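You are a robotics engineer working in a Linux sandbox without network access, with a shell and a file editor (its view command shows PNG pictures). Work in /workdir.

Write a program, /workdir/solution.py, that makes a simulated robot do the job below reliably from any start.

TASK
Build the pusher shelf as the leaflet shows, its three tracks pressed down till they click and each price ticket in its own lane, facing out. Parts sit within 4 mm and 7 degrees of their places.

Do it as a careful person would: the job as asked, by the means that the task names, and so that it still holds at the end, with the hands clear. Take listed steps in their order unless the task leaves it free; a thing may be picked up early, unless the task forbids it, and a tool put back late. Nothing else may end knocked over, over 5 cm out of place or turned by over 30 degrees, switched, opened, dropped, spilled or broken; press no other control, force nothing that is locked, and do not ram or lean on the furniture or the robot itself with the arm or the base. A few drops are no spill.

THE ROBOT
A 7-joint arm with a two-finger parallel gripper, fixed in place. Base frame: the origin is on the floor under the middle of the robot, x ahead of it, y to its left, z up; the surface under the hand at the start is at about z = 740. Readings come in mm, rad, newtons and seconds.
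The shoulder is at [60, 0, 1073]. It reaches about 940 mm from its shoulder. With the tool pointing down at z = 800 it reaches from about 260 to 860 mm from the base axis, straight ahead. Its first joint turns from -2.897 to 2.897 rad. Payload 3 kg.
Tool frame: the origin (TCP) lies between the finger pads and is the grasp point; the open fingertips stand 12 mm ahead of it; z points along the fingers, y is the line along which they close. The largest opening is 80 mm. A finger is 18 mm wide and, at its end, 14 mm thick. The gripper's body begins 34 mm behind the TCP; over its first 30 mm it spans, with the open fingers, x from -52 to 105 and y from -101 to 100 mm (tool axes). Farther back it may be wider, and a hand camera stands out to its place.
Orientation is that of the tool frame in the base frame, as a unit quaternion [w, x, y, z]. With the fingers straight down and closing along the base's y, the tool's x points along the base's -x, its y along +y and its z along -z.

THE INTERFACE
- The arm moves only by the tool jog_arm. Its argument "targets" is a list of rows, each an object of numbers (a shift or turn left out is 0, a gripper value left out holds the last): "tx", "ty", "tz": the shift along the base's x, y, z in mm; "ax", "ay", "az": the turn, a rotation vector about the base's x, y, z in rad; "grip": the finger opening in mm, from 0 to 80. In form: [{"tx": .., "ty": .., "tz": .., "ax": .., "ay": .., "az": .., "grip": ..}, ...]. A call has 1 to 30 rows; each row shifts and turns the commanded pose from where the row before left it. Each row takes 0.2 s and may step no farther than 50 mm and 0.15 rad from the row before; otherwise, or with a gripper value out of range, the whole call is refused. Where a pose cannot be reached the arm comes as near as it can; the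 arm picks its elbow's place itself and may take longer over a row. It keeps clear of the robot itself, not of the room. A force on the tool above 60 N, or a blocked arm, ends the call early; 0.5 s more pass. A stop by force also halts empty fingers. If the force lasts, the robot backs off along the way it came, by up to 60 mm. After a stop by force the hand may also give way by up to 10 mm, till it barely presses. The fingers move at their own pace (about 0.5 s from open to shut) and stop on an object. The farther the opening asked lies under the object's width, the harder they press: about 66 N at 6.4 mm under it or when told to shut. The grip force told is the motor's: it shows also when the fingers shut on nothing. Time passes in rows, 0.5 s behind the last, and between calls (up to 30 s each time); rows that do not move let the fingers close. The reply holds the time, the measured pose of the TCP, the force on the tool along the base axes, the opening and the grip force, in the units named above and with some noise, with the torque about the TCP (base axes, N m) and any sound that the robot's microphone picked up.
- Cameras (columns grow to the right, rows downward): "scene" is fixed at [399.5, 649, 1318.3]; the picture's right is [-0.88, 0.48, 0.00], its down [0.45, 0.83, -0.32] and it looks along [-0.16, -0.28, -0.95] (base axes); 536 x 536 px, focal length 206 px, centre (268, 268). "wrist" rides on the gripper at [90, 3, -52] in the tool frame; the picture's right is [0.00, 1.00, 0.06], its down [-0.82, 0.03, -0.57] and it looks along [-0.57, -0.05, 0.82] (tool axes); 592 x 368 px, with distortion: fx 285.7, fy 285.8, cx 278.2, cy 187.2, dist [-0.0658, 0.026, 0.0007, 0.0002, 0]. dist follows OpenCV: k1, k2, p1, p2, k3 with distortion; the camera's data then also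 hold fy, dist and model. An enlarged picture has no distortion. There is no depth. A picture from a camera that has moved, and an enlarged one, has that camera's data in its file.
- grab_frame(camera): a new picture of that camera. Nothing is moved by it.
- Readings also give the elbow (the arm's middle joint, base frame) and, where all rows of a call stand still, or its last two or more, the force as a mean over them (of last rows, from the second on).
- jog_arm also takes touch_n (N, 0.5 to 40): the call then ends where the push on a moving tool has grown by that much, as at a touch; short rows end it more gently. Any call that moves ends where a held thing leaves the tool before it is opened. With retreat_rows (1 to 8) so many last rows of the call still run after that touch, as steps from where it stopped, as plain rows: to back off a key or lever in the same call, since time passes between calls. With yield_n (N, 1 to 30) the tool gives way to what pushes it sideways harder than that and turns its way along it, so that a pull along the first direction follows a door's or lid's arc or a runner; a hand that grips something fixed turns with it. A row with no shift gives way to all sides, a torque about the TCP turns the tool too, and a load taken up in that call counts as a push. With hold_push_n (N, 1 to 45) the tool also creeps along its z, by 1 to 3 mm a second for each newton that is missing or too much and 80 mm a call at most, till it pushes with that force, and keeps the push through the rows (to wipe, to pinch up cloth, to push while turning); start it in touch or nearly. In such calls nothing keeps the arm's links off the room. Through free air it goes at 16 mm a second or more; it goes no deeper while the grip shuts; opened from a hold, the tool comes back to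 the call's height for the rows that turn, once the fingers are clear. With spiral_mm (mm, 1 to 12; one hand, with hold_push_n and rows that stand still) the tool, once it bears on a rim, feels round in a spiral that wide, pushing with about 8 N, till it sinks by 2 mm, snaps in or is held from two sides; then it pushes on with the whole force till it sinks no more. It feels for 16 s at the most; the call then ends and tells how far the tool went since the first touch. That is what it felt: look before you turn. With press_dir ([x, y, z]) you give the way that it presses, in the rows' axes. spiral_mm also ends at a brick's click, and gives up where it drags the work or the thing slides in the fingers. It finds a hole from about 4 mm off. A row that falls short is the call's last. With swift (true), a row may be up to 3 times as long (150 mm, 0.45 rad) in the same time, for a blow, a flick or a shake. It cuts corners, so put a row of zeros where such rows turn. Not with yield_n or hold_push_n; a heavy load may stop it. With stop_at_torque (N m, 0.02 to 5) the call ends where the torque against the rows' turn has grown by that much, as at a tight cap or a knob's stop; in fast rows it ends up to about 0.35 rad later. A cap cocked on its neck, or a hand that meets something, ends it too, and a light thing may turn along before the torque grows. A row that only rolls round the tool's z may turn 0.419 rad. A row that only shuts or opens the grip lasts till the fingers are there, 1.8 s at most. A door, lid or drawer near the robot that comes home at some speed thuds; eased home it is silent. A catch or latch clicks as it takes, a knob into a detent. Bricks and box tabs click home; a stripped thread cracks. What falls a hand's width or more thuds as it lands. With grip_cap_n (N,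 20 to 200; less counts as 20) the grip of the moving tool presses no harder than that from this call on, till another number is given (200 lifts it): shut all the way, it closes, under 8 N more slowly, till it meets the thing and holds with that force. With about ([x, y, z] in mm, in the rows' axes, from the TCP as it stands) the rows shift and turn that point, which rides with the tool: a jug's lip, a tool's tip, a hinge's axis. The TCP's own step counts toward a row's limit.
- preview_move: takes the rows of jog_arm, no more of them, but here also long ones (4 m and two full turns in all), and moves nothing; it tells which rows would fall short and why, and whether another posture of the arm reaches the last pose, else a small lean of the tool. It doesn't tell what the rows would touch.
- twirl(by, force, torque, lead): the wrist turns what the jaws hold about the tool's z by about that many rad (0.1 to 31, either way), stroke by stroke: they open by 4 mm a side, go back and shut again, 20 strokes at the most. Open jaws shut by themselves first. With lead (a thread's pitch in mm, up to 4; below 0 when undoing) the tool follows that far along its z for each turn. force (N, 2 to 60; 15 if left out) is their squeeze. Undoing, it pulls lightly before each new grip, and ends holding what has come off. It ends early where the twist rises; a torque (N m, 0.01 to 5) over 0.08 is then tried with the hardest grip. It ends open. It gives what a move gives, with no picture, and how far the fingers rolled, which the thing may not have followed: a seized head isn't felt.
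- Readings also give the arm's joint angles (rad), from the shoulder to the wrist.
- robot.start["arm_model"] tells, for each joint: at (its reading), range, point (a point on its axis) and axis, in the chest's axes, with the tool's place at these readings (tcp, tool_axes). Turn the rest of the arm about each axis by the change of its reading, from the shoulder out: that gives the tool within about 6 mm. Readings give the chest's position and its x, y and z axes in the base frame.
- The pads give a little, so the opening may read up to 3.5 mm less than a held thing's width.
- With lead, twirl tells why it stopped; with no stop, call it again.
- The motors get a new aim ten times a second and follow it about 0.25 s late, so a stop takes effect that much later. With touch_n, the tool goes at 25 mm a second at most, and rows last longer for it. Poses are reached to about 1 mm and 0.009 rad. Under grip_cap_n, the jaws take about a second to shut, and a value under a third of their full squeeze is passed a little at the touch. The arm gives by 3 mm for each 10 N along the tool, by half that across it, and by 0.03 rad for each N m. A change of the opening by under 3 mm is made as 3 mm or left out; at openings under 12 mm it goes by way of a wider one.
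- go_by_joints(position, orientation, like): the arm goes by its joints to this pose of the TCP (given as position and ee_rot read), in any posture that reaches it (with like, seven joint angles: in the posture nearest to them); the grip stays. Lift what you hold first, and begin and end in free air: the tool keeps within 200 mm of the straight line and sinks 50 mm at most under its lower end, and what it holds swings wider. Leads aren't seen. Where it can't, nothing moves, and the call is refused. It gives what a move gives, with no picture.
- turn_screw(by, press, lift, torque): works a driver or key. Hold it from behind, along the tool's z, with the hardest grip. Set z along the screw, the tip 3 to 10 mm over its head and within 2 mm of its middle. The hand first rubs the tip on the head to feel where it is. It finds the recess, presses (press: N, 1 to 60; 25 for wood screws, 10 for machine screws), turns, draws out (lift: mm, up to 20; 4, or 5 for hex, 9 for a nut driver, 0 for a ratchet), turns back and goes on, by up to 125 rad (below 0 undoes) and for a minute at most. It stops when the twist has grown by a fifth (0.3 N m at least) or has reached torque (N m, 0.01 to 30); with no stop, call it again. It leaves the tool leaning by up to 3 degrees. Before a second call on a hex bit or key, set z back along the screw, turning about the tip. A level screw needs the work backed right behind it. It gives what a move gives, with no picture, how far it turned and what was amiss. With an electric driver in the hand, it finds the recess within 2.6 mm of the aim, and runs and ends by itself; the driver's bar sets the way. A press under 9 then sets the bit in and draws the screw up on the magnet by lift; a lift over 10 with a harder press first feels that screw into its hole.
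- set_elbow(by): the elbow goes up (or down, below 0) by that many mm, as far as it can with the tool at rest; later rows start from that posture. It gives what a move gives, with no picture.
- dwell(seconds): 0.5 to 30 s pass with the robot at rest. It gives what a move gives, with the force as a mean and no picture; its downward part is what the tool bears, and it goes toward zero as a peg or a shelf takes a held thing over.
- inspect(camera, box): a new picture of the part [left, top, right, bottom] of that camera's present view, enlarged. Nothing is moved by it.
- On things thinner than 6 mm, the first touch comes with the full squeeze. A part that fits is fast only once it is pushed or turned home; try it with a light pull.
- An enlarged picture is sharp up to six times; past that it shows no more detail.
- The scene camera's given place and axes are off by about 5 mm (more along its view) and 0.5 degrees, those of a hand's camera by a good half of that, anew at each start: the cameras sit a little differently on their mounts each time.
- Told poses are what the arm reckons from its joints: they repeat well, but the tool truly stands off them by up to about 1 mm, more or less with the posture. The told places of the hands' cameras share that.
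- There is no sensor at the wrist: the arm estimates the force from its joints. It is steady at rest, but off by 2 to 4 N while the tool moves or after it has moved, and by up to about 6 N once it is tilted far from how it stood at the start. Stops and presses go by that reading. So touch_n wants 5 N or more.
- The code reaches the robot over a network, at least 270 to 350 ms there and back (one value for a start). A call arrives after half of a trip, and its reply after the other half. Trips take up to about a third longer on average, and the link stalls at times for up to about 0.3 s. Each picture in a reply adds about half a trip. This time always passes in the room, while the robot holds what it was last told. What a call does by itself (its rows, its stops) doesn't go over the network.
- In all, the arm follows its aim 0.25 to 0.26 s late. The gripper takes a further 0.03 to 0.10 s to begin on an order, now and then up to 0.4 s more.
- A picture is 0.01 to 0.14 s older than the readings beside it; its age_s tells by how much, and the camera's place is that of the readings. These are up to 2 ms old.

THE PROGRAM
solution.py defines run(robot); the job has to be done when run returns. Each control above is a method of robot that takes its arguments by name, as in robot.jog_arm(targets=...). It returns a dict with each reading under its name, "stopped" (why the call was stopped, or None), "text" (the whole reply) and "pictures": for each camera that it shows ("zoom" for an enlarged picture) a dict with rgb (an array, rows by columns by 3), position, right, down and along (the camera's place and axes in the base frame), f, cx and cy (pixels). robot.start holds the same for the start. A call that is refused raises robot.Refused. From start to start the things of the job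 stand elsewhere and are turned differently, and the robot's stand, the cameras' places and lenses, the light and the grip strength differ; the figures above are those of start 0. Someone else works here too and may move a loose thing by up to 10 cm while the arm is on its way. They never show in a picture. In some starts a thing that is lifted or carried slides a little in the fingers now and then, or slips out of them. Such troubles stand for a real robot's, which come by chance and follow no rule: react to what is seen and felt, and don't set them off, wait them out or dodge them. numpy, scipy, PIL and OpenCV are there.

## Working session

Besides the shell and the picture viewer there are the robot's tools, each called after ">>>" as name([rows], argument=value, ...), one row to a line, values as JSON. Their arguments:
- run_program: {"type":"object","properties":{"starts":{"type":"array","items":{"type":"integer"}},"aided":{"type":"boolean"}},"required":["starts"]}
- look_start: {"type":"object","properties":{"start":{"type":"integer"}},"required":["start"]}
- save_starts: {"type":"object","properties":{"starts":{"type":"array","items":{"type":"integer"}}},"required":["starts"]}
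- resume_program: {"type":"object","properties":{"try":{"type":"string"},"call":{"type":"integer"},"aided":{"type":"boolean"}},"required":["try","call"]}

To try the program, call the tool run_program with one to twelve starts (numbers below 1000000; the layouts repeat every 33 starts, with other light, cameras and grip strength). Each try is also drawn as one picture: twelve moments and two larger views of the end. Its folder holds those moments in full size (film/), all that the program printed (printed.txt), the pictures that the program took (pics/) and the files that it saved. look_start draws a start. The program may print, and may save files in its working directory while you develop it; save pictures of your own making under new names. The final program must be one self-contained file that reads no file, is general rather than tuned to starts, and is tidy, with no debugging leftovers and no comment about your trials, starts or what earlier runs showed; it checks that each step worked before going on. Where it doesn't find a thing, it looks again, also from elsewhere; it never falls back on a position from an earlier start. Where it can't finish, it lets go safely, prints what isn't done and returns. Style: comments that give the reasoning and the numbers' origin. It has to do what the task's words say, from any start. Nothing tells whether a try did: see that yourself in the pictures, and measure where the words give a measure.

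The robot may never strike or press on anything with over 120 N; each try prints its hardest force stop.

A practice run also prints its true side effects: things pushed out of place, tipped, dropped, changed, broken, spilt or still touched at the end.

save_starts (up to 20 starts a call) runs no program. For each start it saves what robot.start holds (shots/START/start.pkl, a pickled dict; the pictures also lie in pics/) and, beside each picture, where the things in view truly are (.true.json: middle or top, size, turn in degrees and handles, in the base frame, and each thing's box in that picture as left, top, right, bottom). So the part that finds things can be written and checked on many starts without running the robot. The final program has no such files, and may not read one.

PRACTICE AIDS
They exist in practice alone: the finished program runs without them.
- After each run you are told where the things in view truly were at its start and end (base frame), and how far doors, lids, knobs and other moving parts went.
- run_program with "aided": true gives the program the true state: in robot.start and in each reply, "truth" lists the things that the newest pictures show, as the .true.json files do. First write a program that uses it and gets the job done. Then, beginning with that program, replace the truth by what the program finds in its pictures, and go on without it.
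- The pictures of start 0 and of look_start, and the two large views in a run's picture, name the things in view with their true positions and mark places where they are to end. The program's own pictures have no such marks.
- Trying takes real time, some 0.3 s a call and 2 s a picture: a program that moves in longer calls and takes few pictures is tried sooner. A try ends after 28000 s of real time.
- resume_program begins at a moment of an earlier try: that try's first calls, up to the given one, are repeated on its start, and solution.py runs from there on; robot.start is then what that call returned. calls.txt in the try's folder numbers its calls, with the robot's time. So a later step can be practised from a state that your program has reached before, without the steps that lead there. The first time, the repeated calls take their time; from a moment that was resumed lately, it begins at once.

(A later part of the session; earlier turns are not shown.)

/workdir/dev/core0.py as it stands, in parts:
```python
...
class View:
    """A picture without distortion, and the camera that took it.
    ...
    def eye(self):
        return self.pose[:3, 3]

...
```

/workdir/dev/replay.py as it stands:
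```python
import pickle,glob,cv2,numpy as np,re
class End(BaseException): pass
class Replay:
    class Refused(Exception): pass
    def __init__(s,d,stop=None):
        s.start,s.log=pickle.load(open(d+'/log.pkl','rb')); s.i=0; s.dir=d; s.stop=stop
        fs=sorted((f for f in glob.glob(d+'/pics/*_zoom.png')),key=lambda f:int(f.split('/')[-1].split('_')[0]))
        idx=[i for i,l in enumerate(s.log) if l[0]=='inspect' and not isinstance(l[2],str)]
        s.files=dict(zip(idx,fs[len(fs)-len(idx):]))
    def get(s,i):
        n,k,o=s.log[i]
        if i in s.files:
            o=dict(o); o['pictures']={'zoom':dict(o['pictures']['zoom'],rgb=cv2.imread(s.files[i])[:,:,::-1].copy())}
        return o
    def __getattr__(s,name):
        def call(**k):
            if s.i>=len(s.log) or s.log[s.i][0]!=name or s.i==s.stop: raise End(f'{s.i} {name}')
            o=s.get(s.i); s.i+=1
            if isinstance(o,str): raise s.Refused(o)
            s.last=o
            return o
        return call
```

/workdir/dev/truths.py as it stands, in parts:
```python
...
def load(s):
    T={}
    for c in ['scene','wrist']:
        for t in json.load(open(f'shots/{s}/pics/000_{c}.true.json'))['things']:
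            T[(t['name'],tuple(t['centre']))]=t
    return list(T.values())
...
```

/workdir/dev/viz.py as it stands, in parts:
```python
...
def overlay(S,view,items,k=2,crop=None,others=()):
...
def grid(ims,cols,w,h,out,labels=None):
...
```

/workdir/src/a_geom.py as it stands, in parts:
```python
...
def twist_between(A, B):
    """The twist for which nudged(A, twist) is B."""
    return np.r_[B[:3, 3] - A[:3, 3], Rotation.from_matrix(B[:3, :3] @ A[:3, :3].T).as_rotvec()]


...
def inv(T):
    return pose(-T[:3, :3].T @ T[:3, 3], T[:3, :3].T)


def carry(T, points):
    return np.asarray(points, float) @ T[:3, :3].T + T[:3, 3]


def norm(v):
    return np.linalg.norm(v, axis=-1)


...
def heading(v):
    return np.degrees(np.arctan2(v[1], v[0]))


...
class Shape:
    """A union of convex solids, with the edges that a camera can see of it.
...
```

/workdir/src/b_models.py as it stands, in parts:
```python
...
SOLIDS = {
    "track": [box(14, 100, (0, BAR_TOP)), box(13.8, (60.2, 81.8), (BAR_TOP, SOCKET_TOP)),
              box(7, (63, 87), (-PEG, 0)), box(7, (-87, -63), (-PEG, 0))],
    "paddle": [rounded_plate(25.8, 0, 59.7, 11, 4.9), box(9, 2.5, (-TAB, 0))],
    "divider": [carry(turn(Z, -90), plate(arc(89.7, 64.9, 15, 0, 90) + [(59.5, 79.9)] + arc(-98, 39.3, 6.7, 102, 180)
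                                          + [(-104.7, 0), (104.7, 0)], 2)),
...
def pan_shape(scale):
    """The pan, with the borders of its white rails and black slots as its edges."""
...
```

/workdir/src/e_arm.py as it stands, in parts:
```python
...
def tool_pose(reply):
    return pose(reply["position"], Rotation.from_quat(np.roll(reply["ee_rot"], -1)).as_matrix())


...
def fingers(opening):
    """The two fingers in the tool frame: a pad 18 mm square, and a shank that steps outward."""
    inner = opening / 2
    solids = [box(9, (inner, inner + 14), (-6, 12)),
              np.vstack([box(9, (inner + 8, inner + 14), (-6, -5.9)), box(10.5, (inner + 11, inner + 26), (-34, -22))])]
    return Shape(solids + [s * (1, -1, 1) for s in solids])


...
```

>>> run_program(starts=[0,2,3,7,9,12,16,26], aided=true)

```text
start 0: the program ran to its end; ended at 808 s after 428 calls; force stops 1, the hardest at 74 N; side effects: none; picture: runs/010_start0/film.png
truly, at the start (base frame, mm): lane divider middle [327.0, 496.0, 798.0], turned 132.0 degrees; lane divider middle [302.0, 523.0, 798.0], turned 132.0 degrees; lane divider middle [277.0, 550.0, 798.0], turned 132.0 degrees; lane divider middle [252.0, 578.0, 798.0], turned 132.0 degrees; pusher paddle middle [579.0, 164.0, 788.0], turned -54.0 degrees; pusher paddle middle [635.0, 90.0, 788.0], turned 127.0 degrees; pusher paddle middle [691.0, 16.0, 788.0], turned 127.0 degrees; lane stop middle [659.0, 251.0, 782.0], turned 125.0 degrees; lane stop middle [712.0, 176.0, 782.0], turned 125.0 degrees; lane stop middle [766.0, 100.0, 782.0], turned -53.0 degrees; chuck price ticket middle [582.0, -59.0, 774.0], turned 125.0 degrees; round price ticket middle [476.0, 94.0, 774.0], turned -57.0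 degrees; lean price ticket middle [529.0, 18.0, 774.0], turned 125.0 degrees; pusher track middle [217.0, 616.0, 768.0], turned 132.0 degrees; pusher track middle [81.0, 780.0, 755.0], turned 125.0 degrees; pusher track middle [133.0, 640.0, 768.0], turned -45.0 degrees
truly, at the end (base frame, mm): lane divider middle [376.0, 469.0, 802.0], turned -49.0 degrees; lane divider middle [431.0, 406.0, 802.0], turned -49.0 degrees; lane divider middle [494.0, 351.0, 799.0], turned -52.0 degrees; lane divider middle [549.0, 268.0, 802.0], turned -49.0 degrees; pusher paddle middle [461.0, 484.0, 817.0], turned -50.0 degrees; pusher paddle middle [512.0, 429.0, 801.0], turned -49.0 degrees; pusher paddle middle [576.0, 350.0, 817.0], turned -50.0 degrees; lane stop middle [368.0, 288.0, 786.0], turned -50.0 degrees; lane stop middle [426.0, 221.0, 786.0], turned -50.0 degrees; lane stop middle [311.0, 356.0, 786.0], turned -50.0 degrees; chuck price ticket middle [288.0, 336.0, 778.0], turned -50.0 degrees; round price ticket middle [345.0, 269.0, 778.0], turned -50.0 degrees; lean price ticket middle [403.0, 202.0, 778.0], turned -50.0 degrees; pusher track middle [520.0, 302.0, 772.0], turned -49.0 degrees; pusher track middle [477.0, 355.0, 782.0], turned 122.0 degrees; pusher track middle [405.0, 436.0, 772.0], turned -49.0 degrees
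221.4734982892666
track 11 [0.44]
track 11 [0.49]
track 11 [0.15]
track 22 [0.16]
track 22 [0.36]
paddle 54 [-1.16]
paddle 54 [6.41 2.21]
paddle 54 [ 7.36  7.06 -1.64]
divider 4 [-0.29]
divider 4 [-0.39]
divider 4 [41.17 41.49 40.06]
divider 4 [0.35]
stop 63 [-0.8]
stop 5 [15.1 -0.3]
stop 5 [-0.42]
blue ticket 60 [-1.02]
red ticket 60 [-0.66]
green ticket 60 [-0.56]
                                                                                                                                                                                                                                                                                                                                                                                                                                                                                                                                                                                                                                                                                                                                                                                                                                                                                                                                                                                                                                                                                                                                                                                                                                                                                                                                                                                                                                                                                                                                                            
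press 40 None
press 12 snap
paddle spiral [-0.43 -1.29 -1.64] stopped in row 5: it sank and bears again, or is held from two sides; the commanded pose is now the measured one
divider spiral [ 5.57  1.76 40.06] None
real 709 cpu 21

start 2: the program ran to its end; ended at 612 s after 345 calls; force stops 0; side effects: none; picture: runs/010_start2/film.png
truly, at the start (base frame, mm): lane divider middle [616.0, 348.0, 794.0], turned 97.0 degrees; lane divider middle [612.0, 381.0, 794.0], turned 97.0 degrees; lane divider middle [607.0, 414.0, 794.0], turned 97.0 degrees; lane divider middle [603.0, 447.0, 794.0], turned 97.0 degrees; pusher paddle middle [708.0, -255.0, 785.0], turned -89.0 degrees; pusher paddle middle [701.0, -171.0, 785.0], turned -85.0 degrees; pusher paddle middle [694.0, -88.0, 785.0], turned -85.0 degrees; lane stop middle [835.0, -213.0, 780.0], turned -86.0 degrees; lane stop middle [829.0, -130.0, 780.0], turned -86.0 degrees; lane stop middle [823.0, -46.0, 780.0], turned -86.0 degrees; chuck price ticket middle [577.0, -69.0, 773.0], turned 88.0 degrees; round price ticket middle [574.0, -153.0, 773.0], turned -91.0 degrees; lean price ticket middle [572.0, -236.0, 773.0], turned 88.0 degrees; pusher track middle [597.0, 494.0, 768.0], turned 97.0 degrees; pusher track middle [590.0, 545.0, 768.0], turned 97.0 degrees; pusher track middle [643.0, 680.0, 760.0], turned 98.0 degrees
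truly, at the end (base frame, mm): lane divider middle [662.0, 259.0, 798.0], turned -97.0 degrees; lane divider middle [651.0, 180.0, 798.0], turned -98.0 degrees; lane divider middle [641.0, 101.0, 798.0], turned -97.0 degrees; lane divider middle [630.0, 23.0, 798.0], turned -98.0 degrees; pusher paddle middle [701.0, 53.0, 811.0], turned -98.0 degrees; pusher paddle middle [722.0, 209.0, 797.0], turned -97.0 degrees; pusher paddle middle [712.0, 132.0, 811.0], turned -98.0 degrees; lane stop middle [524.0, 76.0, 784.0], turned -97.0 degrees; lane stop middle [546.0, 234.0, 784.0], turned -97.0 degrees; lane stop middle [535.0, 156.0, 784.0], turned -97.0 degrees; chuck price ticket middle [577.0, -69.0, 773.0], turned 88.0 degrees; round price ticket middle [508.0, 159.0, 776.0], turned -98.0 degrees; lean price ticket middle [498.0, 80.0, 776.0], turned -98.0 degrees; pusher track middle [646.0, 141.0, 772.0], turned -98.0 degrees; pusher track middle [635.0, 62.0, 772.0], turned -97.0 degrees; pusher track middle [643.0, 680.0, 760.0], turned 98.0 degrees
199.23639082147574
track 20 [10.15 10.15  1.64]
track 20 [0.79]
paddle 48 [-3.18]
paddle 48 [-1.35]
paddle 48 [-1.24]
divider 3 [-0.43]
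divider 3 [-0.13]
divider 3 [0.32]
divider 3 [0.05]
stop 56 [0.]
stop 56 [0.03]
stop 56 [-0.33]
blue ticket 54 [-0.58]
green ticket 54 [0.17]
                                                                                                                                                                                                                                                                                                                                                                                                                                                                                                                                                                                                                                                                                                                                                                                                                                                                                                                                                                                                                                                                                                                                                                                                                                                                                                                                                                                                                                                                                                                                                            
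no plan track
track spiral [ 1.12 -1.73  1.64] stopped in row 5: it sank and bears again, or is held from two sides; the commanded pose is now the measured one
press 30 snap
press 30 snap
no plan red ticket
real 505 cpu 12

start 3: the program ran to its end; ended at 696 s after 364 calls; force stops 0; side effects: none; picture: runs/010_start3/film.png
truly, at the start (base frame, mm): lane divider middle [532.0, 370.0, 803.0], turned 103.0 degrees; lane divider middle [524.0, 404.0, 803.0], turned 103.0 degrees; lane divider middle [516.0, 439.0, 803.0], turned 103.0 degrees; lane divider middle [508.0, 474.0, 803.0], turned 103.0 degrees; pusher paddle middle [575.0, -263.0, 793.0], turned -65.0 degrees; pusher paddle middle [536.0, -182.0, 793.0], turned 120.0 degrees; pusher paddle middle [498.0, -100.0, 793.0], turned -61.0 degrees; lane stop middle [637.0, -35.0, 788.0], turned 95.0 degrees; lane stop middle [644.0, -125.0, 788.0], turned 92.0 degrees; lane stop middle [651.0, -215.0, 788.0], turned 95.0 degrees; chuck price ticket middle [794.0, -100.0, 780.0], turned -83.0 degrees; round price ticket middle [805.0, -189.0, 780.0], turned -83.0 degrees; lean price ticket middle [784.0, -10.0, 780.0], turned -83.0 degrees; pusher track middle [430.0, 492.0, 774.0], turned 109.0 degrees; pusher track middle [485.0, 579.0, 774.0], turned 103.0 degrees; pusher track middle [476.0, 699.0, 767.0], turned 102.0 degrees
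truly, at the end (base frame, mm): lane divider middle [594.0, 312.0, 807.0], turned -81.0 degrees; lane divider middle [608.0, 228.0, 807.0], turned -81.0 degrees; lane divider middle [623.0, 143.0, 807.0], turned -81.0 degrees; lane divider middle [637.0, 59.0, 807.0], turned -81.0 degrees; pusher paddle middle [672.0, 282.0, 821.0], turned -81.0 degrees; pusher paddle middle [686.0, 197.0, 806.0], turned -81.0 degrees; pusher paddle middle [700.0, 113.0, 806.0], turned -81.0 degrees; lane stop middle [483.0, 251.0, 791.0], turned -80.0 degrees; lane stop middle [510.0, 81.0, 791.0], turned -81.0 degrees; lane stop middle [496.0, 166.0, 791.0], turned -81.0 degrees; chuck price ticket middle [455.0, 246.0, 783.0], turned -81.0 degrees; round price ticket middle [469.0, 161.0, 783.0], turned -81.0 degrees; lean price ticket middle [482.0, 76.0, 783.0], turned -81.0 degrees; pusher track middle [602.0, 270.0, 778.0], turned -81.0 degrees; pusher track middle [485.0, 578.0, 774.0], turned 103.0 degrees; pusher track middle [479.0, 697.0, 767.0], turned 102.0 degrees
214.44185372033823
track 28 [0.55]
paddle 52 [-1.6]
paddle 52 [-2.94]
paddle 52 [-3.55]
divider 4 [ 9.13 -0.3 ]
divider 4 [-0.43]
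divider 4 [0.34]
divider 4 [0.24]
stop 61 [-0.63]
stop 4 [-0.83]
stop 61 [-1.14]
red ticket 58 [0.88]
blue ticket 58 [-0.63]
green ticket 58 [-0.55]
                                                                                                                                                                                                                                                                                                                                                                                                                                                                                                                                                                                                                                                                                                                                                                                                                                                                                                                                                                                                                                                                                                                                                                                                                                                                                                                                                                                                                                                                                                                                                            
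track LOST grip at 17
press 20 snap
track LOST grip at 66
real 567 cpu 13

start 7: the program ran to its end; ended at 797 s after 423 calls; force stops 0; side effects: none; picture: runs/010_start7/film.png
truly, at the start (base frame, mm): lane divider middle [188.0, 560.0, 788.0], turned 125.0 degrees; lane divider middle [169.0, 588.0, 788.0], turned 125.0 degrees; lane divider middle [149.0, 616.0, 788.0], turned 125.0 degrees; lane divider middle [129.0, 644.0, 788.0], turned 125.0 degrees; pusher paddle middle [584.0, 348.0, 779.0], turned 120.0 degrees; pusher paddle middle [628.0, 273.0, 779.0], turned 120.0 degrees; pusher paddle middle [672.0, 198.0, 779.0], turned 120.0 degrees; lane stop middle [486.0, 228.0, 774.0], turned 125.0 degrees; lane stop middle [536.0, 158.0, 774.0], turned 125.0 degrees; lane stop middle [586.0, 87.0, 774.0], turned 125.0 degrees; chuck price ticket middle [442.0, 122.0, 766.0], turned 128.0 degrees; round price ticket middle [389.0, 191.0, 766.0], turned 128.0 degrees; lean price ticket middle [496.0, 54.0, 766.0], turned -50.0 degrees; pusher track middle [-90.0, 769.0, 748.0], turned -36.0 degrees; pusher track middle [139.0, 732.0, 760.0], turned 99.0 degrees; pusher track middle [39.0, 774.0, 760.0], turned 125.0 degrees
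truly, at the end (base frame, mm): lane divider middle [301.0, 544.0, 792.0], turned -62.0 degrees; lane divider middle [340.0, 471.0, 792.0], turned -62.0 degrees; lane divider middle [378.0, 397.0, 792.0], turned -62.0 degrees; lane divider middle [151.0, 599.0, 756.0], turned -66.0 degrees; pusher paddle middle [382.0, 539.0, 806.0], turned -63.0 degrees; pusher paddle middle [420.0, 466.0, 806.0], turned -63.0 degrees; pusher paddle middle [536.0, 232.0, 760.0], turned 116.0 degrees; lane stop middle [294.0, 307.0, 777.0], turned -63.0 degrees; lane stop middle [218.0, 453.0, 777.0], turned -63.0 degrees; lane stop middle [256.0, 380.0, 777.0], turned -62.0 degrees; chuck price ticket middle [193.0, 441.0, 769.0], turned -62.0 degrees; round price ticket middle [231.0, 367.0, 769.0], turned -62.0 degrees; lean price ticket middle [270.0, 294.0, 769.0], turned -62.0 degrees; pusher track middle [389.0, 380.0, 773.0], turned 118.0 degrees; pusher track middle [321.0, 507.0, 764.0], turned -63.0 degrees; pusher track middle [359.0, 434.0, 764.0], turned -63.0 degrees
207.44088522738056
track 10 [0.24]
track 10 [0.1]
track 10 [-0.38]
track 21 [0.92]
track 27 [-1.21]
paddle 50 [-2.11]
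paddle 50 [ 6.36 -1.74]
paddle 50 [2.55]
divider 3 [0.32]
divider 3 [0.84]
divider 3 [0.45]
stop 59 [0.42]
stop 59 [0.22]
stop 59 [0.38]
red ticket 56 [-0.23]
blue ticket 56 [-0.28]
green ticket 56 [-0.8]
                                                                                                                                                                                                                                                                                                                                                                                                                                                                                                                                                                                                                                                                                                                                                                                                                                                                                                                                                                                                                                                                                                                                                                                                                                                                                                                                                                                                                                                                                                                                                            
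press 12 snap
press 40 None
divider LOST up at 280
real 649 cpu 21

start 9: the program ran to its end; ended at 709 s after 380 calls; force stops 0; side effects: none; picture: runs/010_start9/film.png
truly, at the start (base frame, mm): lane divider middle [296.0, 567.0, 797.0], turned 146.0 degrees; lane divider middle [268.0, 586.0, 797.0], turned 146.0 degrees; lane divider middle [239.0, 605.0, 797.0], turned 146.0 degrees; lane divider middle [211.0, 624.0, 797.0], turned 146.0 degrees; pusher paddle middle [595.0, 313.0, 788.0], turned 150.0 degrees; pusher paddle middle [672.0, 276.0, 788.0], turned 154.0 degrees; pusher paddle middle [749.0, 238.0, 788.0], turned 154.0 degrees; lane stop middle [517.0, 237.0, 783.0], turned 137.0 degrees; lane stop middle [579.0, 179.0, 783.0], turned 137.0 degrees; lane stop middle [642.0, 121.0, 783.0], turned 137.0 degrees; chuck price ticket middle [481.0, 80.0, 775.0], turned 148.0 degrees; lean price ticket middle [554.0, 35.0, 775.0], turned 148.0 degrees; round price ticket middle [408.0, 126.0, 775.0], turned 145.0 degrees; pusher track middle [171.0, 651.0, 770.0], turned 146.0 degrees; pusher track middle [127.0, 681.0, 770.0], turned 146.0 degrees; pusher track middle [85.0, 757.0, 765.0], turned 146.0 degrees
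truly, at the end (base frame, mm): lane divider middle [291.0, 480.0, 801.0], turned -42.0 degrees; lane divider middle [352.0, 426.0, 801.0], turned -42.0 degrees; lane divider middle [412.0, 371.0, 801.0], turned -42.0 degrees; lane divider middle [473.0, 317.0, 801.0], turned -42.0 degrees; pusher paddle middle [367.0, 504.0, 815.0], turned -42.0 degrees; pusher paddle middle [427.0, 450.0, 815.0], turned -42.0 degrees; pusher paddle middle [448.0, 362.0, 761.0], turned -119.0 degrees; lane stop middle [245.0, 368.0, 787.0], turned -42.0 degrees; lane stop middle [367.0, 259.0, 787.0], turned -42.0 degrees; lane stop middle [306.0, 313.0, 787.0], turned -41.0 degrees; chuck price ticket middle [227.0, 348.0, 779.0], turned -42.0 degrees; lean price ticket middle [347.0, 239.0, 779.0], turned -42.0 degrees; round price ticket middle [287.0, 293.0, 779.0], turned -42.0 degrees; pusher track middle [382.0, 399.0, 774.0], turned -42.0 degrees; pusher track middle [321.0, 453.0, 774.0], turned -42.0 degrees; pusher track middle [79.0, 759.0, 765.0], turned 146.0 degrees
204.03129596998772
track 20 [0.37]
track 20 [8.32 8.82 1.03]
paddle 50 [ 6.63 -2.07]
paddle 50 [ 6.99 -1.61]
divider 3 [0.41]
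divider 3 [1.32]
divider 3 [-0.26]
divider 3 [0.78]
stop 4 [0.34]
stop 4 [0.04]
stop 4 [-0.34]
red ticket 55 [0.21]
green ticket 55 [-0.02]
blue ticket 55 [ 7.73 -0.36]
                                                                                                                                                                                                                                                                                                                                                                                                                                                                                                                                                                                                                                                                                                                                                                                                                                                                                                                                                                                                                                                                                                                                                                                                                                                                                                                                                                                                                                                                                                                                                            
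track LOST grip at 17
press 12 snap
track spiral [ 0.51 -1.63  1.03] stopped in row 5: it sank and bears again, or is held from two sides; the commanded pose is now the measured one
press 20 snap
paddle LOST down at 148
real 581 cpu 12

start 12: the program ran to its end; ended at 693 s after 364 calls; force stops 0; side effects: none; picture: runs/010_start12/film.png
truly, at the start (base frame, mm): lane divider middle [461.0, 554.0, 790.0], turned 125.0 degrees; lane divider middle [442.0, 580.0, 790.0], turned 125.0 degrees; lane divider middle [423.0, 607.0, 790.0], turned 125.0 degrees; lane divider middle [405.0, 633.0, 790.0], turned 125.0 degrees; pusher paddle middle [558.0, 116.0, 781.0], turned 103.0 degrees; pusher paddle middle [577.0, 37.0, 781.0], turned 104.0 degrees; pusher paddle middle [596.0, -43.0, 781.0], turned -78.0 degrees; lane stop middle [678.0, 151.0, 776.0], turned 114.0 degrees; lane stop middle [711.0, 77.0, 776.0], turned 114.0 degrees; lane stop middle [745.0, 2.0, 776.0], turned 114.0 degrees; chuck price ticket middle [805.0, 117.0, 769.0], turned 117.0 degrees; lean price ticket middle [841.0, 44.0, 769.0], turned 117.0 degrees; round price ticket middle [768.0, 190.0, 769.0], turned 120.0 degrees; pusher track middle [378.0, 671.0, 764.0], turned 125.0 degrees; pusher track middle [408.0, 756.0, 764.0], turned -81.0 degrees; pusher track middle [236.0, 774.0, 757.0], turned 126.0 degrees
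truly, at the end (base frame, mm): lane divider middle [534.0, 490.0, 793.0], turned -62.0 degrees; lane divider middle [571.0, 421.0, 793.0], turned -62.0 degrees; lane divider middle [607.0, 352.0, 793.0], turned -62.0 degrees; lane divider middle [645.0, 284.0, 793.0], turned -62.0 degrees; pusher paddle middle [646.0, 417.0, 806.0], turned -62.0 degrees; pusher paddle middle [683.0, 350.0, 793.0], turned -62.0 degrees; lane stop middle [456.0, 404.0, 779.0], turned -62.0 degrees; lane stop middle [493.0, 336.0, 779.0], turned -62.0 degrees; lane stop middle [530.0, 267.0, 779.0], turned -61.0 degrees; chuck price ticket middle [433.0, 392.0, 772.0], turned -62.0 degrees; lean price ticket middle [507.0, 255.0, 772.0], turned -62.0 degrees; round price ticket middle [470.0, 323.0, 772.0], turned -62.0 degrees; pusher track middle [589.0, 387.0, 768.0], turned -62.0 degrees; pusher track middle [552.0, 455.0, 768.0], turned -62.0 degrees; pusher track middle [235.0, 774.0, 757.0], turned 126.0 degrees; shelf pan middle [570.0, 377.0, 751.0], turned -62.0 degrees
194.574471543119
track 25 [0.4]
track 20 [ 9.52 -0.64]
paddle 47 [-2.2]
paddle 47 [-1.3]
paddle 47 [-2.68]
divider 3 [0.9]
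divider 3 [0.63]
divider 3 [0.13]
divider 3 [-0.75]
stop 55 [-1.08]
stop 55 [-0.94]
stop 55 [-1.09]
red ticket 53 [-1.56]
green ticket 53 [-0.82]
blue ticket 53 [-1.09]
                                                                                                                                                                                                                                                                                                                                                                                                                                                                                                                                                                                                                                                                                                                                                                                                                                                                                                                                                                                                                                                                                                                                                                                                                                                                                                                                                                                                                                                                                                                                                            
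no plan track
press 40 None
press 40 None
real 576 cpu 12

start 16: the program ran to its end; ended at 682 s after 370 calls; force stops 0; side effects: none; picture: runs/010_start16/film.png
truly, at the start (base frame, mm): lane divider middle [402.0, 472.0, 801.0], turned -91.0 degrees; lane divider middle [403.0, 509.0, 801.0], turned 89.0 degrees; lane divider middle [404.0, 546.0, 801.0], turned 89.0 degrees; lane divider middle [404.0, 584.0, 801.0], turned 89.0 degrees; pusher paddle middle [562.0, 5.0, 791.0], turned 93.0 degrees; pusher paddle middle [576.0, -89.0, 791.0], turned 98.0 degrees; pusher paddle middle [589.0, -182.0, 791.0], turned 98.0 degrees; lane stop middle [503.0, -181.0, 785.0], turned -67.0 degrees; lane stop middle [466.0, -94.0, 785.0], turned -67.0 degrees; lane stop middle [428.0, -7.0, 785.0], turned -66.0 degrees; chuck price ticket middle [681.0, -34.0, 777.0], turned 109.0 degrees; lean price ticket middle [648.0, 55.0, 777.0], turned -69.0 degrees; round price ticket middle [714.0, -122.0, 777.0], turned 111.0 degrees; pusher track middle [405.0, 637.0, 771.0], turned 89.0 degrees; pusher track middle [407.0, 696.0, 771.0], turned 89.0 degrees; pusher track middle [451.0, 779.0, 769.0], turned -116.0 degrees
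truly, at the end (base frame, mm): lane divider middle [491.0, 396.0, 805.0], turned -77.0 degrees; lane divider middle [512.0, 304.0, 805.0], turned -77.0 degrees; lane divider middle [403.0, 547.0, 801.0], turned 89.0 degrees; lane divider middle [404.0, 583.0, 801.0], turned 89.0 degrees; pusher paddle middle [574.0, 364.0, 820.0], turned -77.0 degrees; pusher paddle middle [594.0, 277.0, 820.0], turned -77.0 degrees; pusher paddle middle [615.0, 200.0, 802.0], turned -77.0 degrees; lane stop middle [418.0, 144.0, 789.0], turned -77.0 degrees; lane stop middle [378.0, 319.0, 789.0], turned -77.0 degrees; lane stop middle [398.0, 232.0, 789.0], turned -77.0 degrees; chuck price ticket middle [348.0, 313.0, 781.0], turned -77.0 degrees; lean price ticket middle [389.0, 138.0, 781.0], turned -77.0 degrees; round price ticket middle [369.0, 225.0, 781.0], turned -77.0 degrees; pusher track middle [501.0, 348.0, 775.0], turned -77.0 degrees; pusher track middle [521.0, 260.0, 775.0], turned -77.0 degrees; pusher track middle [432.0, 604.0, 779.0], turned 60.0 degrees
226.00015011174332
track 23 [4.05 2.42]
track 30 [0.94]
paddle 55 [ 7.49 -1.61]
paddle 55 [ 7.47 -1.83]
paddle 55 [-3.09]
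divider 4 [18.09 17.99 17.3 ]
divider 4 [0.24]
stop 64 [-0.15]
stop 64 [-0.6]
stop 64 [-1.15]
red ticket 61 [-0.96]
green ticket 61 [ 8.36 -1.23]
blue ticket 61 [-0.81]
                                                                                                                                                                                                                                                                                                                                                                                                                                                                                                                                                                                                                                                                                                                                                                                                                                                                                                                                                                                                                                                                                                                                                                                                                                                                                                                                                                                                                                                                                                                                                            
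track Refused('it found no way there; nothing moved')
press 20 snap
press 20 snap
divider spiral [-6.88 -0.14 17.3 ] None
divider LOST lift at 207
divider LOST grip at 226
real 556 cpu 9

start 26: the program ran to its end; ended at 848 s after 404 calls; force stops 1, the hardest at 72 N; side effects: lane round is still touched; picture: runs/010_start26/film.png
truly, at the start (base frame, mm): lane divider middle [239.0, 480.0, 799.0], turned 128.0 degrees; lane divider middle [216.0, 509.0, 799.0], turned 128.0 degrees; lane divider middle [193.0, 539.0, 799.0], turned 128.0 degrees; lane divider middle [169.0, 568.0, 799.0], turned 128.0 degrees; pusher paddle middle [595.0, 206.0, 788.0], turned 146.0 degrees; pusher paddle middle [673.0, 153.0, 788.0], turned -28.0 degrees; pusher paddle middle [751.0, 100.0, 788.0], turned 146.0 degrees; lane stop middle [461.0, 139.0, 783.0], turned 124.0 degrees; lane stop middle [514.0, 61.0, 783.0], turned 124.0 degrees; lane stop middle [567.0, -17.0, 783.0], turned 124.0 degrees; chuck price ticket middle [434.0, -34.0, 775.0], turned 120.0 degrees; lean price ticket middle [387.0, 48.0, 775.0], turned -60.0 degrees; round price ticket middle [481.0, -116.0, 775.0], turned -60.0 degrees; pusher track middle [125.0, 715.0, 769.0], turned 115.0 degrees; pusher track middle [204.0, 678.0, 769.0], turned -65.0 degrees; pusher track middle [17.0, 777.0, 755.0], turned 115.0 degrees
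truly, at the end (base frame, mm): lane divider middle [287.0, 521.0, 792.0], turned -64.0 degrees; lane divider middle [210.0, 516.0, 798.0], turned 128.0 degrees; lane divider middle [341.0, 447.0, 768.0], turned 131.0 degrees; lane divider middle [422.0, 336.0, 832.0], turned -54.0 degrees; pusher paddle middle [594.0, 206.0, 788.0], turned 146.0 degrees; pusher paddle middle [458.0, 548.0, 751.0], turned -34.0 degrees; pusher paddle middle [520.0, 541.0, 746.0], turned 142.0 degrees; lane stop middle [259.0, 382.0, 773.0], turned -52.0 degrees; lane stop middle [298.0, 296.0, 786.0], turned -52.0 degrees; lane stop middle [337.0, 219.0, 787.0], turned -52.0 degrees; chuck price ticket middle [220.0, 352.0, 775.0], turned -52.0 degrees; lean price ticket middle [313.0, 200.0, 778.0], turned -52.0 degrees; round price ticket middle [480.0, -116.0, 983.0], turned -60.0 degrees; pusher track middle [435.0, 297.0, 773.0], turned -52.0 degrees; pusher track middle [379.0, 368.0, 773.0], turned -52.0 degrees; pusher track middle [407.0, 339.0, 781.0], turned 131.0 degrees
et 61 [12.22 12.12 -0.57]
                                                                                                                                                                                                                                                                                                                                                                                                                                                                                                                                                                                                                                                                                                                                                                                                                                                                                                                                                                                                                                                                                                                                                                                                                                                                                                                                       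                                                                                                                                                                                                                     
track LOST down at 44
track spiral [-4.82  1.52 22.94] None
press 12 snap
track spiral [-10.41   1.02  15.9 ] None
press 6 snap
paddle LOST up at 127
paddle spiral [-1.08  4.86  3.53] stopped in row 5: it sank and bears again, or is held from two sides; the commanded pose is now the measured one
divider spiral [-5.43  4.63 11.19] None
divider LOST up at 219
divider spiral [-5.34  2.96 12.17] None
divider spiral [-5.27  7.43 17.13] None
stop spiral [ 2.01  4.9  -0.65] stopped in row 5: it sank and bears again, or is held from two sides; the commanded pose is now the measured one
stop spiral [-3.8  -1.31 -0.23] stopped in row 5: it sank and bears again, or is held from two sides; the commanded pose is now the measured one
green ticket spiral [-2.04 -3.03 -0.57] stopped in row 5: it sank and bears again, or is held from two sides; the commanded pose is now the measured one
blue ticket AttributeError("'NoneType' object has no attribute 'tolist'")
real 782 cpu 17
```

```bash
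cd /workdir && cat src/[a-f]_*.py > dev/core.py && cat > dev/an1.py <<'E'
import sys,pickle,numpy as np; sys.path.insert(0,'dev')
from core import *
np.set_printoptions(precision=1,suppress=True,linewidth=190)
for s in (0,2,3,7,9,12,16,26):
    d=f'runs/010_start{s}'; st,log=pickle.load(open(d+'/log.pkl','rb')); notes,mounts,pan,scale=pickle.load(open(d+'/notes.pkl','rb'))
    print('==',s,[(i,o['heard'],k.get('touch_n')) for i,(n,k,o) in enumerate(log) if not isinstance(o,str) and 'heard' in o], 'refused',sum(isinstance(o,str) for n,k,o in log),'gripN',np.median([log[N['i1']-1][2]['finger_force'] for N in notes if 'i1' in N]))
    for N in notes:
        if 'i2' in N:
            r=[]
            for i in (N['i1'],N['i2']):
                T=tool_pose(log[i-1][2]); P=T@N['held']; c=carry(P,Shape(SOLIDS[N['kind']],scale).centre)
                ts=[t for t in log[i][2]['truth'] if N['kind'] in t['name']]
                if not ts: break
                t=min(ts,key=lambda t:norm(t['centre']-c)); r.append(np.r_[(t['centre']-c)@P[:3,:3],(t['yaw']-heading(P[:,0])+90)%180-90,t['tilt']])
            if len(r)==2 and (abs(r[1]-r[0])[:3].max()>1.7 or r[1][4]!=r[0][4]): print('  ',N['kind'],int(N['w']),r[0],r[1])
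        if 'lost' in N:
            i=N['lost']; print('   LOST',N['kind'],int(N['w']),[(l[2]['position'],l[2]['gripper_width'],(l[2]['stopped'] or '')[:18]) for l in log[i-4:i-2] if l[0]!='inspect' and not isinstance(l[2],str)],[(t['centre'],t['yaw'],t['tilt']) for l in log[i:i+2] if l[0]=='inspect' for t in l[2]['truth'] if t['tilt']])
E
python dev/an1.py; python -c "
import pickle
s,l=pickle.load(open('/workdir/runs/010_start7/log.pkl','rb'))
print(l[1][2]['truth'][0], [t['name'] for t in l[1][2]['truth']])
print({t['name']:t for n,k,o in l if n=='inspect' for t in o['truth'] if t['name'].split()[-1] not in ('track','ticket','stop','paddle','divider')})"
```

```text
== 0 [(93, 'snap', None), (133, 'snap', 12)] refused 0 gripN 65.8
   track 11 [ 1.9 -1.  -2.7  5.5 96. ] [  2.3  -1.2  -1.8 -47.4  90. ]
   track 11 [ 1.7 -0.6 -2.2  0.2 94. ] [  2.3  -1.1  -2.8 -43.1  90. ]
   track 11 [ 1.9 -0.1 -1.7 -1.1 94. ] [ 1.8  0.3 -1.7 24.8 90. ]
   paddle 54 [-0.5  0.3  1.5 -0.   0. ] [-0.5  0.2  0.8  0.5  1. ]
   paddle 54 [ 0.6 -0.4  2.1  0.2  0. ] [ 0.4 -0.2  1.3  0.2  1. ]
   paddle 54 [ 0.   0.4  2.  -0.1  0. ] [-0.1  0.1  1.3  0.4  1. ]
   stop 5 [ 0.4 -0.3  0.6 -0.3  1. ] [0.8 0.6 1.  0.2 0. ]
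   stop 5 [-0.2  0.3  0.8 -0.4  1. ] [0.1 0.2 1.5 0.3 0. ]
   ticket 60 [-1.1  0.8  2.   0.4  0. ] [-0.5  0.4  2.3  0.3  1. ]
   ticket 60 [0.3 0.5 1.4 0.2 0. ] [0.6 0.4 1.9 0.2 1. ]
   ticket 60 [ 0.3 -0.7  1.6  0.5  0. ] [0.6 0.4 1.5 0.3 1. ]
== 2 [(43, 'snap', 30), (74, 'snap', 30)] refused 0 gripN 37.1
   track 20 [-0.6  1.4 -0.5 -0.2  0. ] [-0.3  1.9 -0.8  0.5  1. ]
   track 20 [-1.1  1.4 -0.3 -0.3  0. ] [-0.3  0.9 -1.4 -0.2  1. ]
   paddle 48 [-0.7 -0.6  0.4 -0.4  0. ] [-0.4 -1.   0.6 -0.4  1. ]
   paddle 48 [ 0.9 -1.   0.4  0.5  0. ] [ 1.2 -0.8  0.7 -0.6  1. ]
   divider 3 [-0.7  0.6 -0.1 -0.3  1. ] [ 0.2 -0.3 -0.2  0.4  0. ]
   ticket 54 [-0.3  0.1  0.8  0.3  0. ] [ 0.6 -0.9  0.2 -0.3  1. ]
== 3 [(55, 'snap', 20)] refused 0 gripN 50.05
   LOST track 11 [([457.7, 690.1, 775.9], 19.6, ''), ([457.7, 690.1, 775.9], 0.0, '')] [([476.0, 699.0, 767.0], 102.0, 90)]
   track 28 [-0.1  0.4 -1.   0.6  0. ] [-1.9  0.4 -1.5 -0.6  0. ]
   LOST track 28 [([485.7, 579.2, 794.6], 37.0, 'stopped in row 7: '), ([484.8, 578.3, 794.4], 0.0, '')] [([479.0, 697.0, 767.0], 102.0, 90)]
   paddle 52 [ 0.2 -0.7  0.6 -0.8  0. ] [-0.2 -0.1  0.4 -0.4  1. ]
   divider 4 [ 1.   0.4 -0.1  0.2  0. ] [ 0.  -0.8 -0.5 -0.1  1. ]
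   stop 61 [-0.1 -0.1  0.8 -0.5  0. ] [-0.1 -1.   0.8 -0.4  1. ]
   ticket 58 [-0.6  0.   0.5  0.2  0. ] [-0.   0.5  0.7 -0.   1. ]
   ticket 58 [0.2 0.6 0.3 0.  0. ] [-0.8 -0.2 -0.2  0.5  1. ]
== 7 [(101, 'snap', 12), (121, 'snap', 10)] refused 0 gripN 20.0
   track 10 [ 2.2 -1.3 -3.  34.4 85. ] [  1.9  -1.9  -3.5 -20.4  90. ]
   track 10 [ 2.5 -0.7 -0.9 26.1 91. ] [ 2.4  0.7 -1.2  9.3 90. ]
   track 10 [ 4.8  0.4 -2.1 -0.5 96. ] [ 4.4  0.9 -1.6 63.3 90. ]
   track 21 [-0.2  1.1  1.4  0.2  0. ] [0.4 0.2 1.4 0.2 2. ]
   paddle 50 [ 0.5  0.2  4.2 -0.4  0. ] [ 0.  -0.9  3.7  0.2  1. ]
   paddle 50 [ 0.6  0.3  4.1 -0.4  0. ] [-0.1 -0.2  3.3  0.4  1. ]
   divider 3 [-0.7  1.   2.   0.2  0. ] [-0.3 -0.5  2.   0.4  1. ]
   LOST divider 3 [([137.9, 650.3, 831.6], 3.9, ''), ([138.1, 649.9, 946.2], 0.0, 'stopped in row 5: ')] [([151.0, 599.0, 756.0], -66.0, 90), ([536.0, 232.0, 760.0], 116.0, 90), ([389.0, 380.0, 773.0], 118.0, 54)]
   stop 59 [-0.2  0.3  2.9 -0.3  0. ] [0.1 0.3 2.4 0.3 1. ]
   stop 59 [-0.   0.2  3.  -0.2  0. ] [-0.1 -0.1  2.7 -0.4  1. ]
   ticket 56 [ 0.1 -1.1  3.7 -0.5  0. ] [-0.4 -0.5  3.9 -0.4  1. ]
== 9 [(54, 'snap', 12), (86, 'snap', 20), (147, 'thud', None)] refused 0 gripN 67.85
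   LOST track 10 [([90.0, 755.0, 791.1], 19.1, 'stopped in row 6: '), ([90.6, 754.1, 792.0], 0.0, '')] [([79.0, 759.0, 765.0], 146.0, 83)]
   track 20 [-0.5  1.   1.1  0.2  0. ] [-0.3  1.1  1.4 -0.   1. ]
   paddle 50 [ 0.3  0.3  2.2 -0.1  0. ] [-0.2  0.2  1.7 -0.2  1. ]
   LOST paddle 50 [([489.0, 395.0, 1002.8], 50.4, ''), ([488.8, 395.2, 904.2], 0.0, 'stopped in row 5: ')] [([448.0, 362.0, 761.0], -119.0, 90), ([79.0, 759.0, 765.0], 146.0, 83)]
   divider 3 [0.4 0.6 1.6 0.2 1. ] [ 0.1  1.2  1.8 -0.2  0. ]
   ticket 55 [-0.2  0.7  1.  -0.3  0. ] [-0.6  0.3  1.8 -0.   1. ]
   ticket 55 [ 0.5 -0.1  1.5  0.3  0. ] [0.1 0.7 1.8 0.5 1. ]
== 12 [(30, 'snap', 10), (63, 'snap', 18)] refused 0 gripN 37.9
   track 25 [-0.3  0.5 -1.2 -0.6  0. ] [-0.5  0.3 -1.3  0.1  1. ]
   track 20 [-0.9  0.4 -0.6  0.   0. ] [-1.   0.4 -1.6  0.   1. ]
   paddle 47 [-0.3 -0.   0.8 -0.2  0. ] [ 0.   0.3  0.6 -0.1  1. ]
   paddle 47 [ 0.1 -0.6  0.1  0.   0. ] [-0.2 -0.5 -0.   0.   1. ]
   paddle 47 [0.4 0.3 0.4 0.7 0. ] [ 0.5  0.6 -0.  -0.   1. ]
   divider 3 [ 0.1 -1.  -0.5  0.1  1. ] [ 1.1 -0.5 -1.1  0.2  0. ]
   ticket 53 [-0.2 -0.2  0.9  0.5  0. ] [ 0.8 -0.3  0.3 -0.5  1. ]
== 16 [(26, 'thud', None), (50, 'snap', 20), (80, 'snap', 20)] refused 1 gripN 35.05
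   track 23 [-0.1  1.3  0.7  0.   0. ] [-0.3  1.  -4.3  0.3  4. ]
   track 30 [ 0.4  0.3 -0.8 -0.1  0. ] [ 0.8  0.2 -1.3 -0.   2. ]
   paddle 55 [0.1 0.3 1.3 0.1 0. ] [0.1 0.6 0.5 0.1 1. ]
   paddle 55 [-0.8  0.3  1.1 -0.2  0. ] [-0.7  0.4  0.8 -0.2  1. ]
   divider 4 [ 0.4  0.1  0.3 -0.4  0. ] [ -0.6   0.1 -17.8  -0.    0. ]
   LOST divider 4 [([414.5, 546.0, 858.4], 0.0, 'stopped in row 3: ')] [([491.0, 396.0, 805.0], -77.0, 5), ([404.0, 576.0, 801.0], 89.0, 11), ([615.0, 200.0, 802.0], -77.0, 18), ([432.0, 603.0, 779.0], 60.0, 90)]
   LOST divider 4 [([416.6, 582.9, 853.4], 14.1, 'stopped in row 6: '), ([416.6, 582.8, 853.3], 0.0, '')] [([491.0, 396.0, 805.0], -77.0, 5), ([615.0, 200.0, 802.0], -77.0, 18), ([432.0, 604.0, 779.0], 60.0, 90)]
   stop 64 [ 0.6  0.4  0.8 -0.5  0. ] [ 0.6  0.   1.3 -0.4  1. ]
   ticket 61 [-0.4  0.1  1.4  0.2  0. ] [-0.6  0.5  1.9  0.   1. ]
   ticket 61 [ 0.9  0.5  1.  -0.   0. ] [ 1.2  1.1  1.6 -0.2  1. ]
== 26 [(43, 'thud', None), (83, 'snap', 12), (113, 'snap', 6), (126, 'thud', None), (218, 'thud', None)] refused 0 gripN 37.1
   LOST track 11 [([405.7, 344.1, 1001.0], 12.8, ''), ([405.2, 344.4, 871.5], 0.0, 'stopped in row 5: ')] [([204.0, 678.0, 769.0], -65.0, 6), ([406.0, 345.0, 781.0], 126.0, 90)]
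   track 29 [-0.3 -0.9 -1.7  0.2  6. ] [-0.9 -0.7 -1.9  0.1  0. ]
   track 30 [ 0.6  0.5 -0.8 -0.6  0. ] [-0.7 -0.1 -4.4  0.3  1. ]
   LOST paddle 55 [([594.3, 205.9, 829.0], 55.2, ''), ([593.9, 206.3, 1001.2], 0.0, 'stopped in row 6: ')] [([411.0, 337.0, 781.0], 135.0, 90)]
   paddle 55 [-1.3 -0.1  2.  -1.   0. ] [-1.7 -0.4  1.5 -0.5  1. ]
   divider 4 [ 0.9 -0.8  0.2 -0.2  0. ] [-0.1  2.9  1.8  0.3  6. ]
   LOST divider 4 [([225.0, 516.1, 848.9], 4.2, ''), ([225.2, 516.2, 1000.4], 0.0, 'stopped in row 6: ')] [([458.0, 548.0, 751.0], -34.0, 90), ([520.0, 541.0, 746.0], 142.0, 90), ([414.0, 333.0, 781.0], 136.0, 90)]
   divider 4 [ 0.3 -0.3 -1.1 -0.5  0. ] [-0.6 -6.6 -1.6  0.2 11. ]
   stop 64 [ 0.7  0.   0.5 -0.3  0. ] [-0.4 -0.2  0.6  0.3  1. ]
   ticket 61 [-0.7 -0.   0.4  0.8  0. ] [-0.1 -0.1 -0.3  0.4  1. ]
{'name': 'lane divider', 'centre': [188.0, 560.0, 788.0], 'size': [4.0, 207.0, 90.0], 'yaw': 125.0, 'tilt': 0, 'foot_top_z': [743.0, 833.0]} ['lane divider', 'lane divider', 'lane divider', 'lane divider', 'pusher paddle', 'pusher paddle', 'pusher paddle', 'lane stop', 'lane stop', 'lane stop', 'chuck price ticket', 'round price ticket', 'lean price ticket', 'pusher track', 'pusher track', 'pusher track']
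{}
```

```bash
cd /workdir && cat > dev/lg.py <<'E'
import sys,pickle,numpy as np; sys.path.insert(0,'dev')
import core as S
from core import *
from replay import Replay
from viz import *
np.set_printoptions(precision=2,suppress=True,linewidth=190)
def tw(A,B): return twist_between(np.eye(4),inv(A)@B)*[1,1,1,57.3,57.3,57.3]
class Log:
    def __init__(s,d):
        s.R=Replay(d); s.log=s.R.log; s.start=s.R.start
        s.notes,s.mounts,s.pan,s.scale=pickle.load(open(d+'/notes.pkl','rb'))
    def tool(s,i):
        while isinstance(s.log[i][2],str) or 'position' not in s.log[i][2]: i-=1
        return tool_pose(s.log[i][2]),s.log[i][2]['gripper_width']
    def view(s,i):
        T,w=s.tool(i)
        return View(s.R.get(i)['pictures']['zoom'],s.log[i][1]['camera'],s.mounts,[(fingers(round(w)),T)])
    def pics(s,a=0,b=10**6): return [i for i in s.R.files if a<=i<b]
E
python - <<'E'
import sys; sys.path.insert(0,'dev')
from lg import *
L=Log('runs/010_start26'); sh=pan_shape(L.scale)
ims=[];lab=[]
for N in L.notes:
    for k in ('lost','i4'):
        if k in N:
            i=L.pics(N[k])[0]; ims.append(overlay(S,L.view(i),[(sh,L.pan)],1)); lab.append(i)
grid(ims[:9],3,592,373,'/tmp/a.png',lab)
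E
```

```text
(no output)
```

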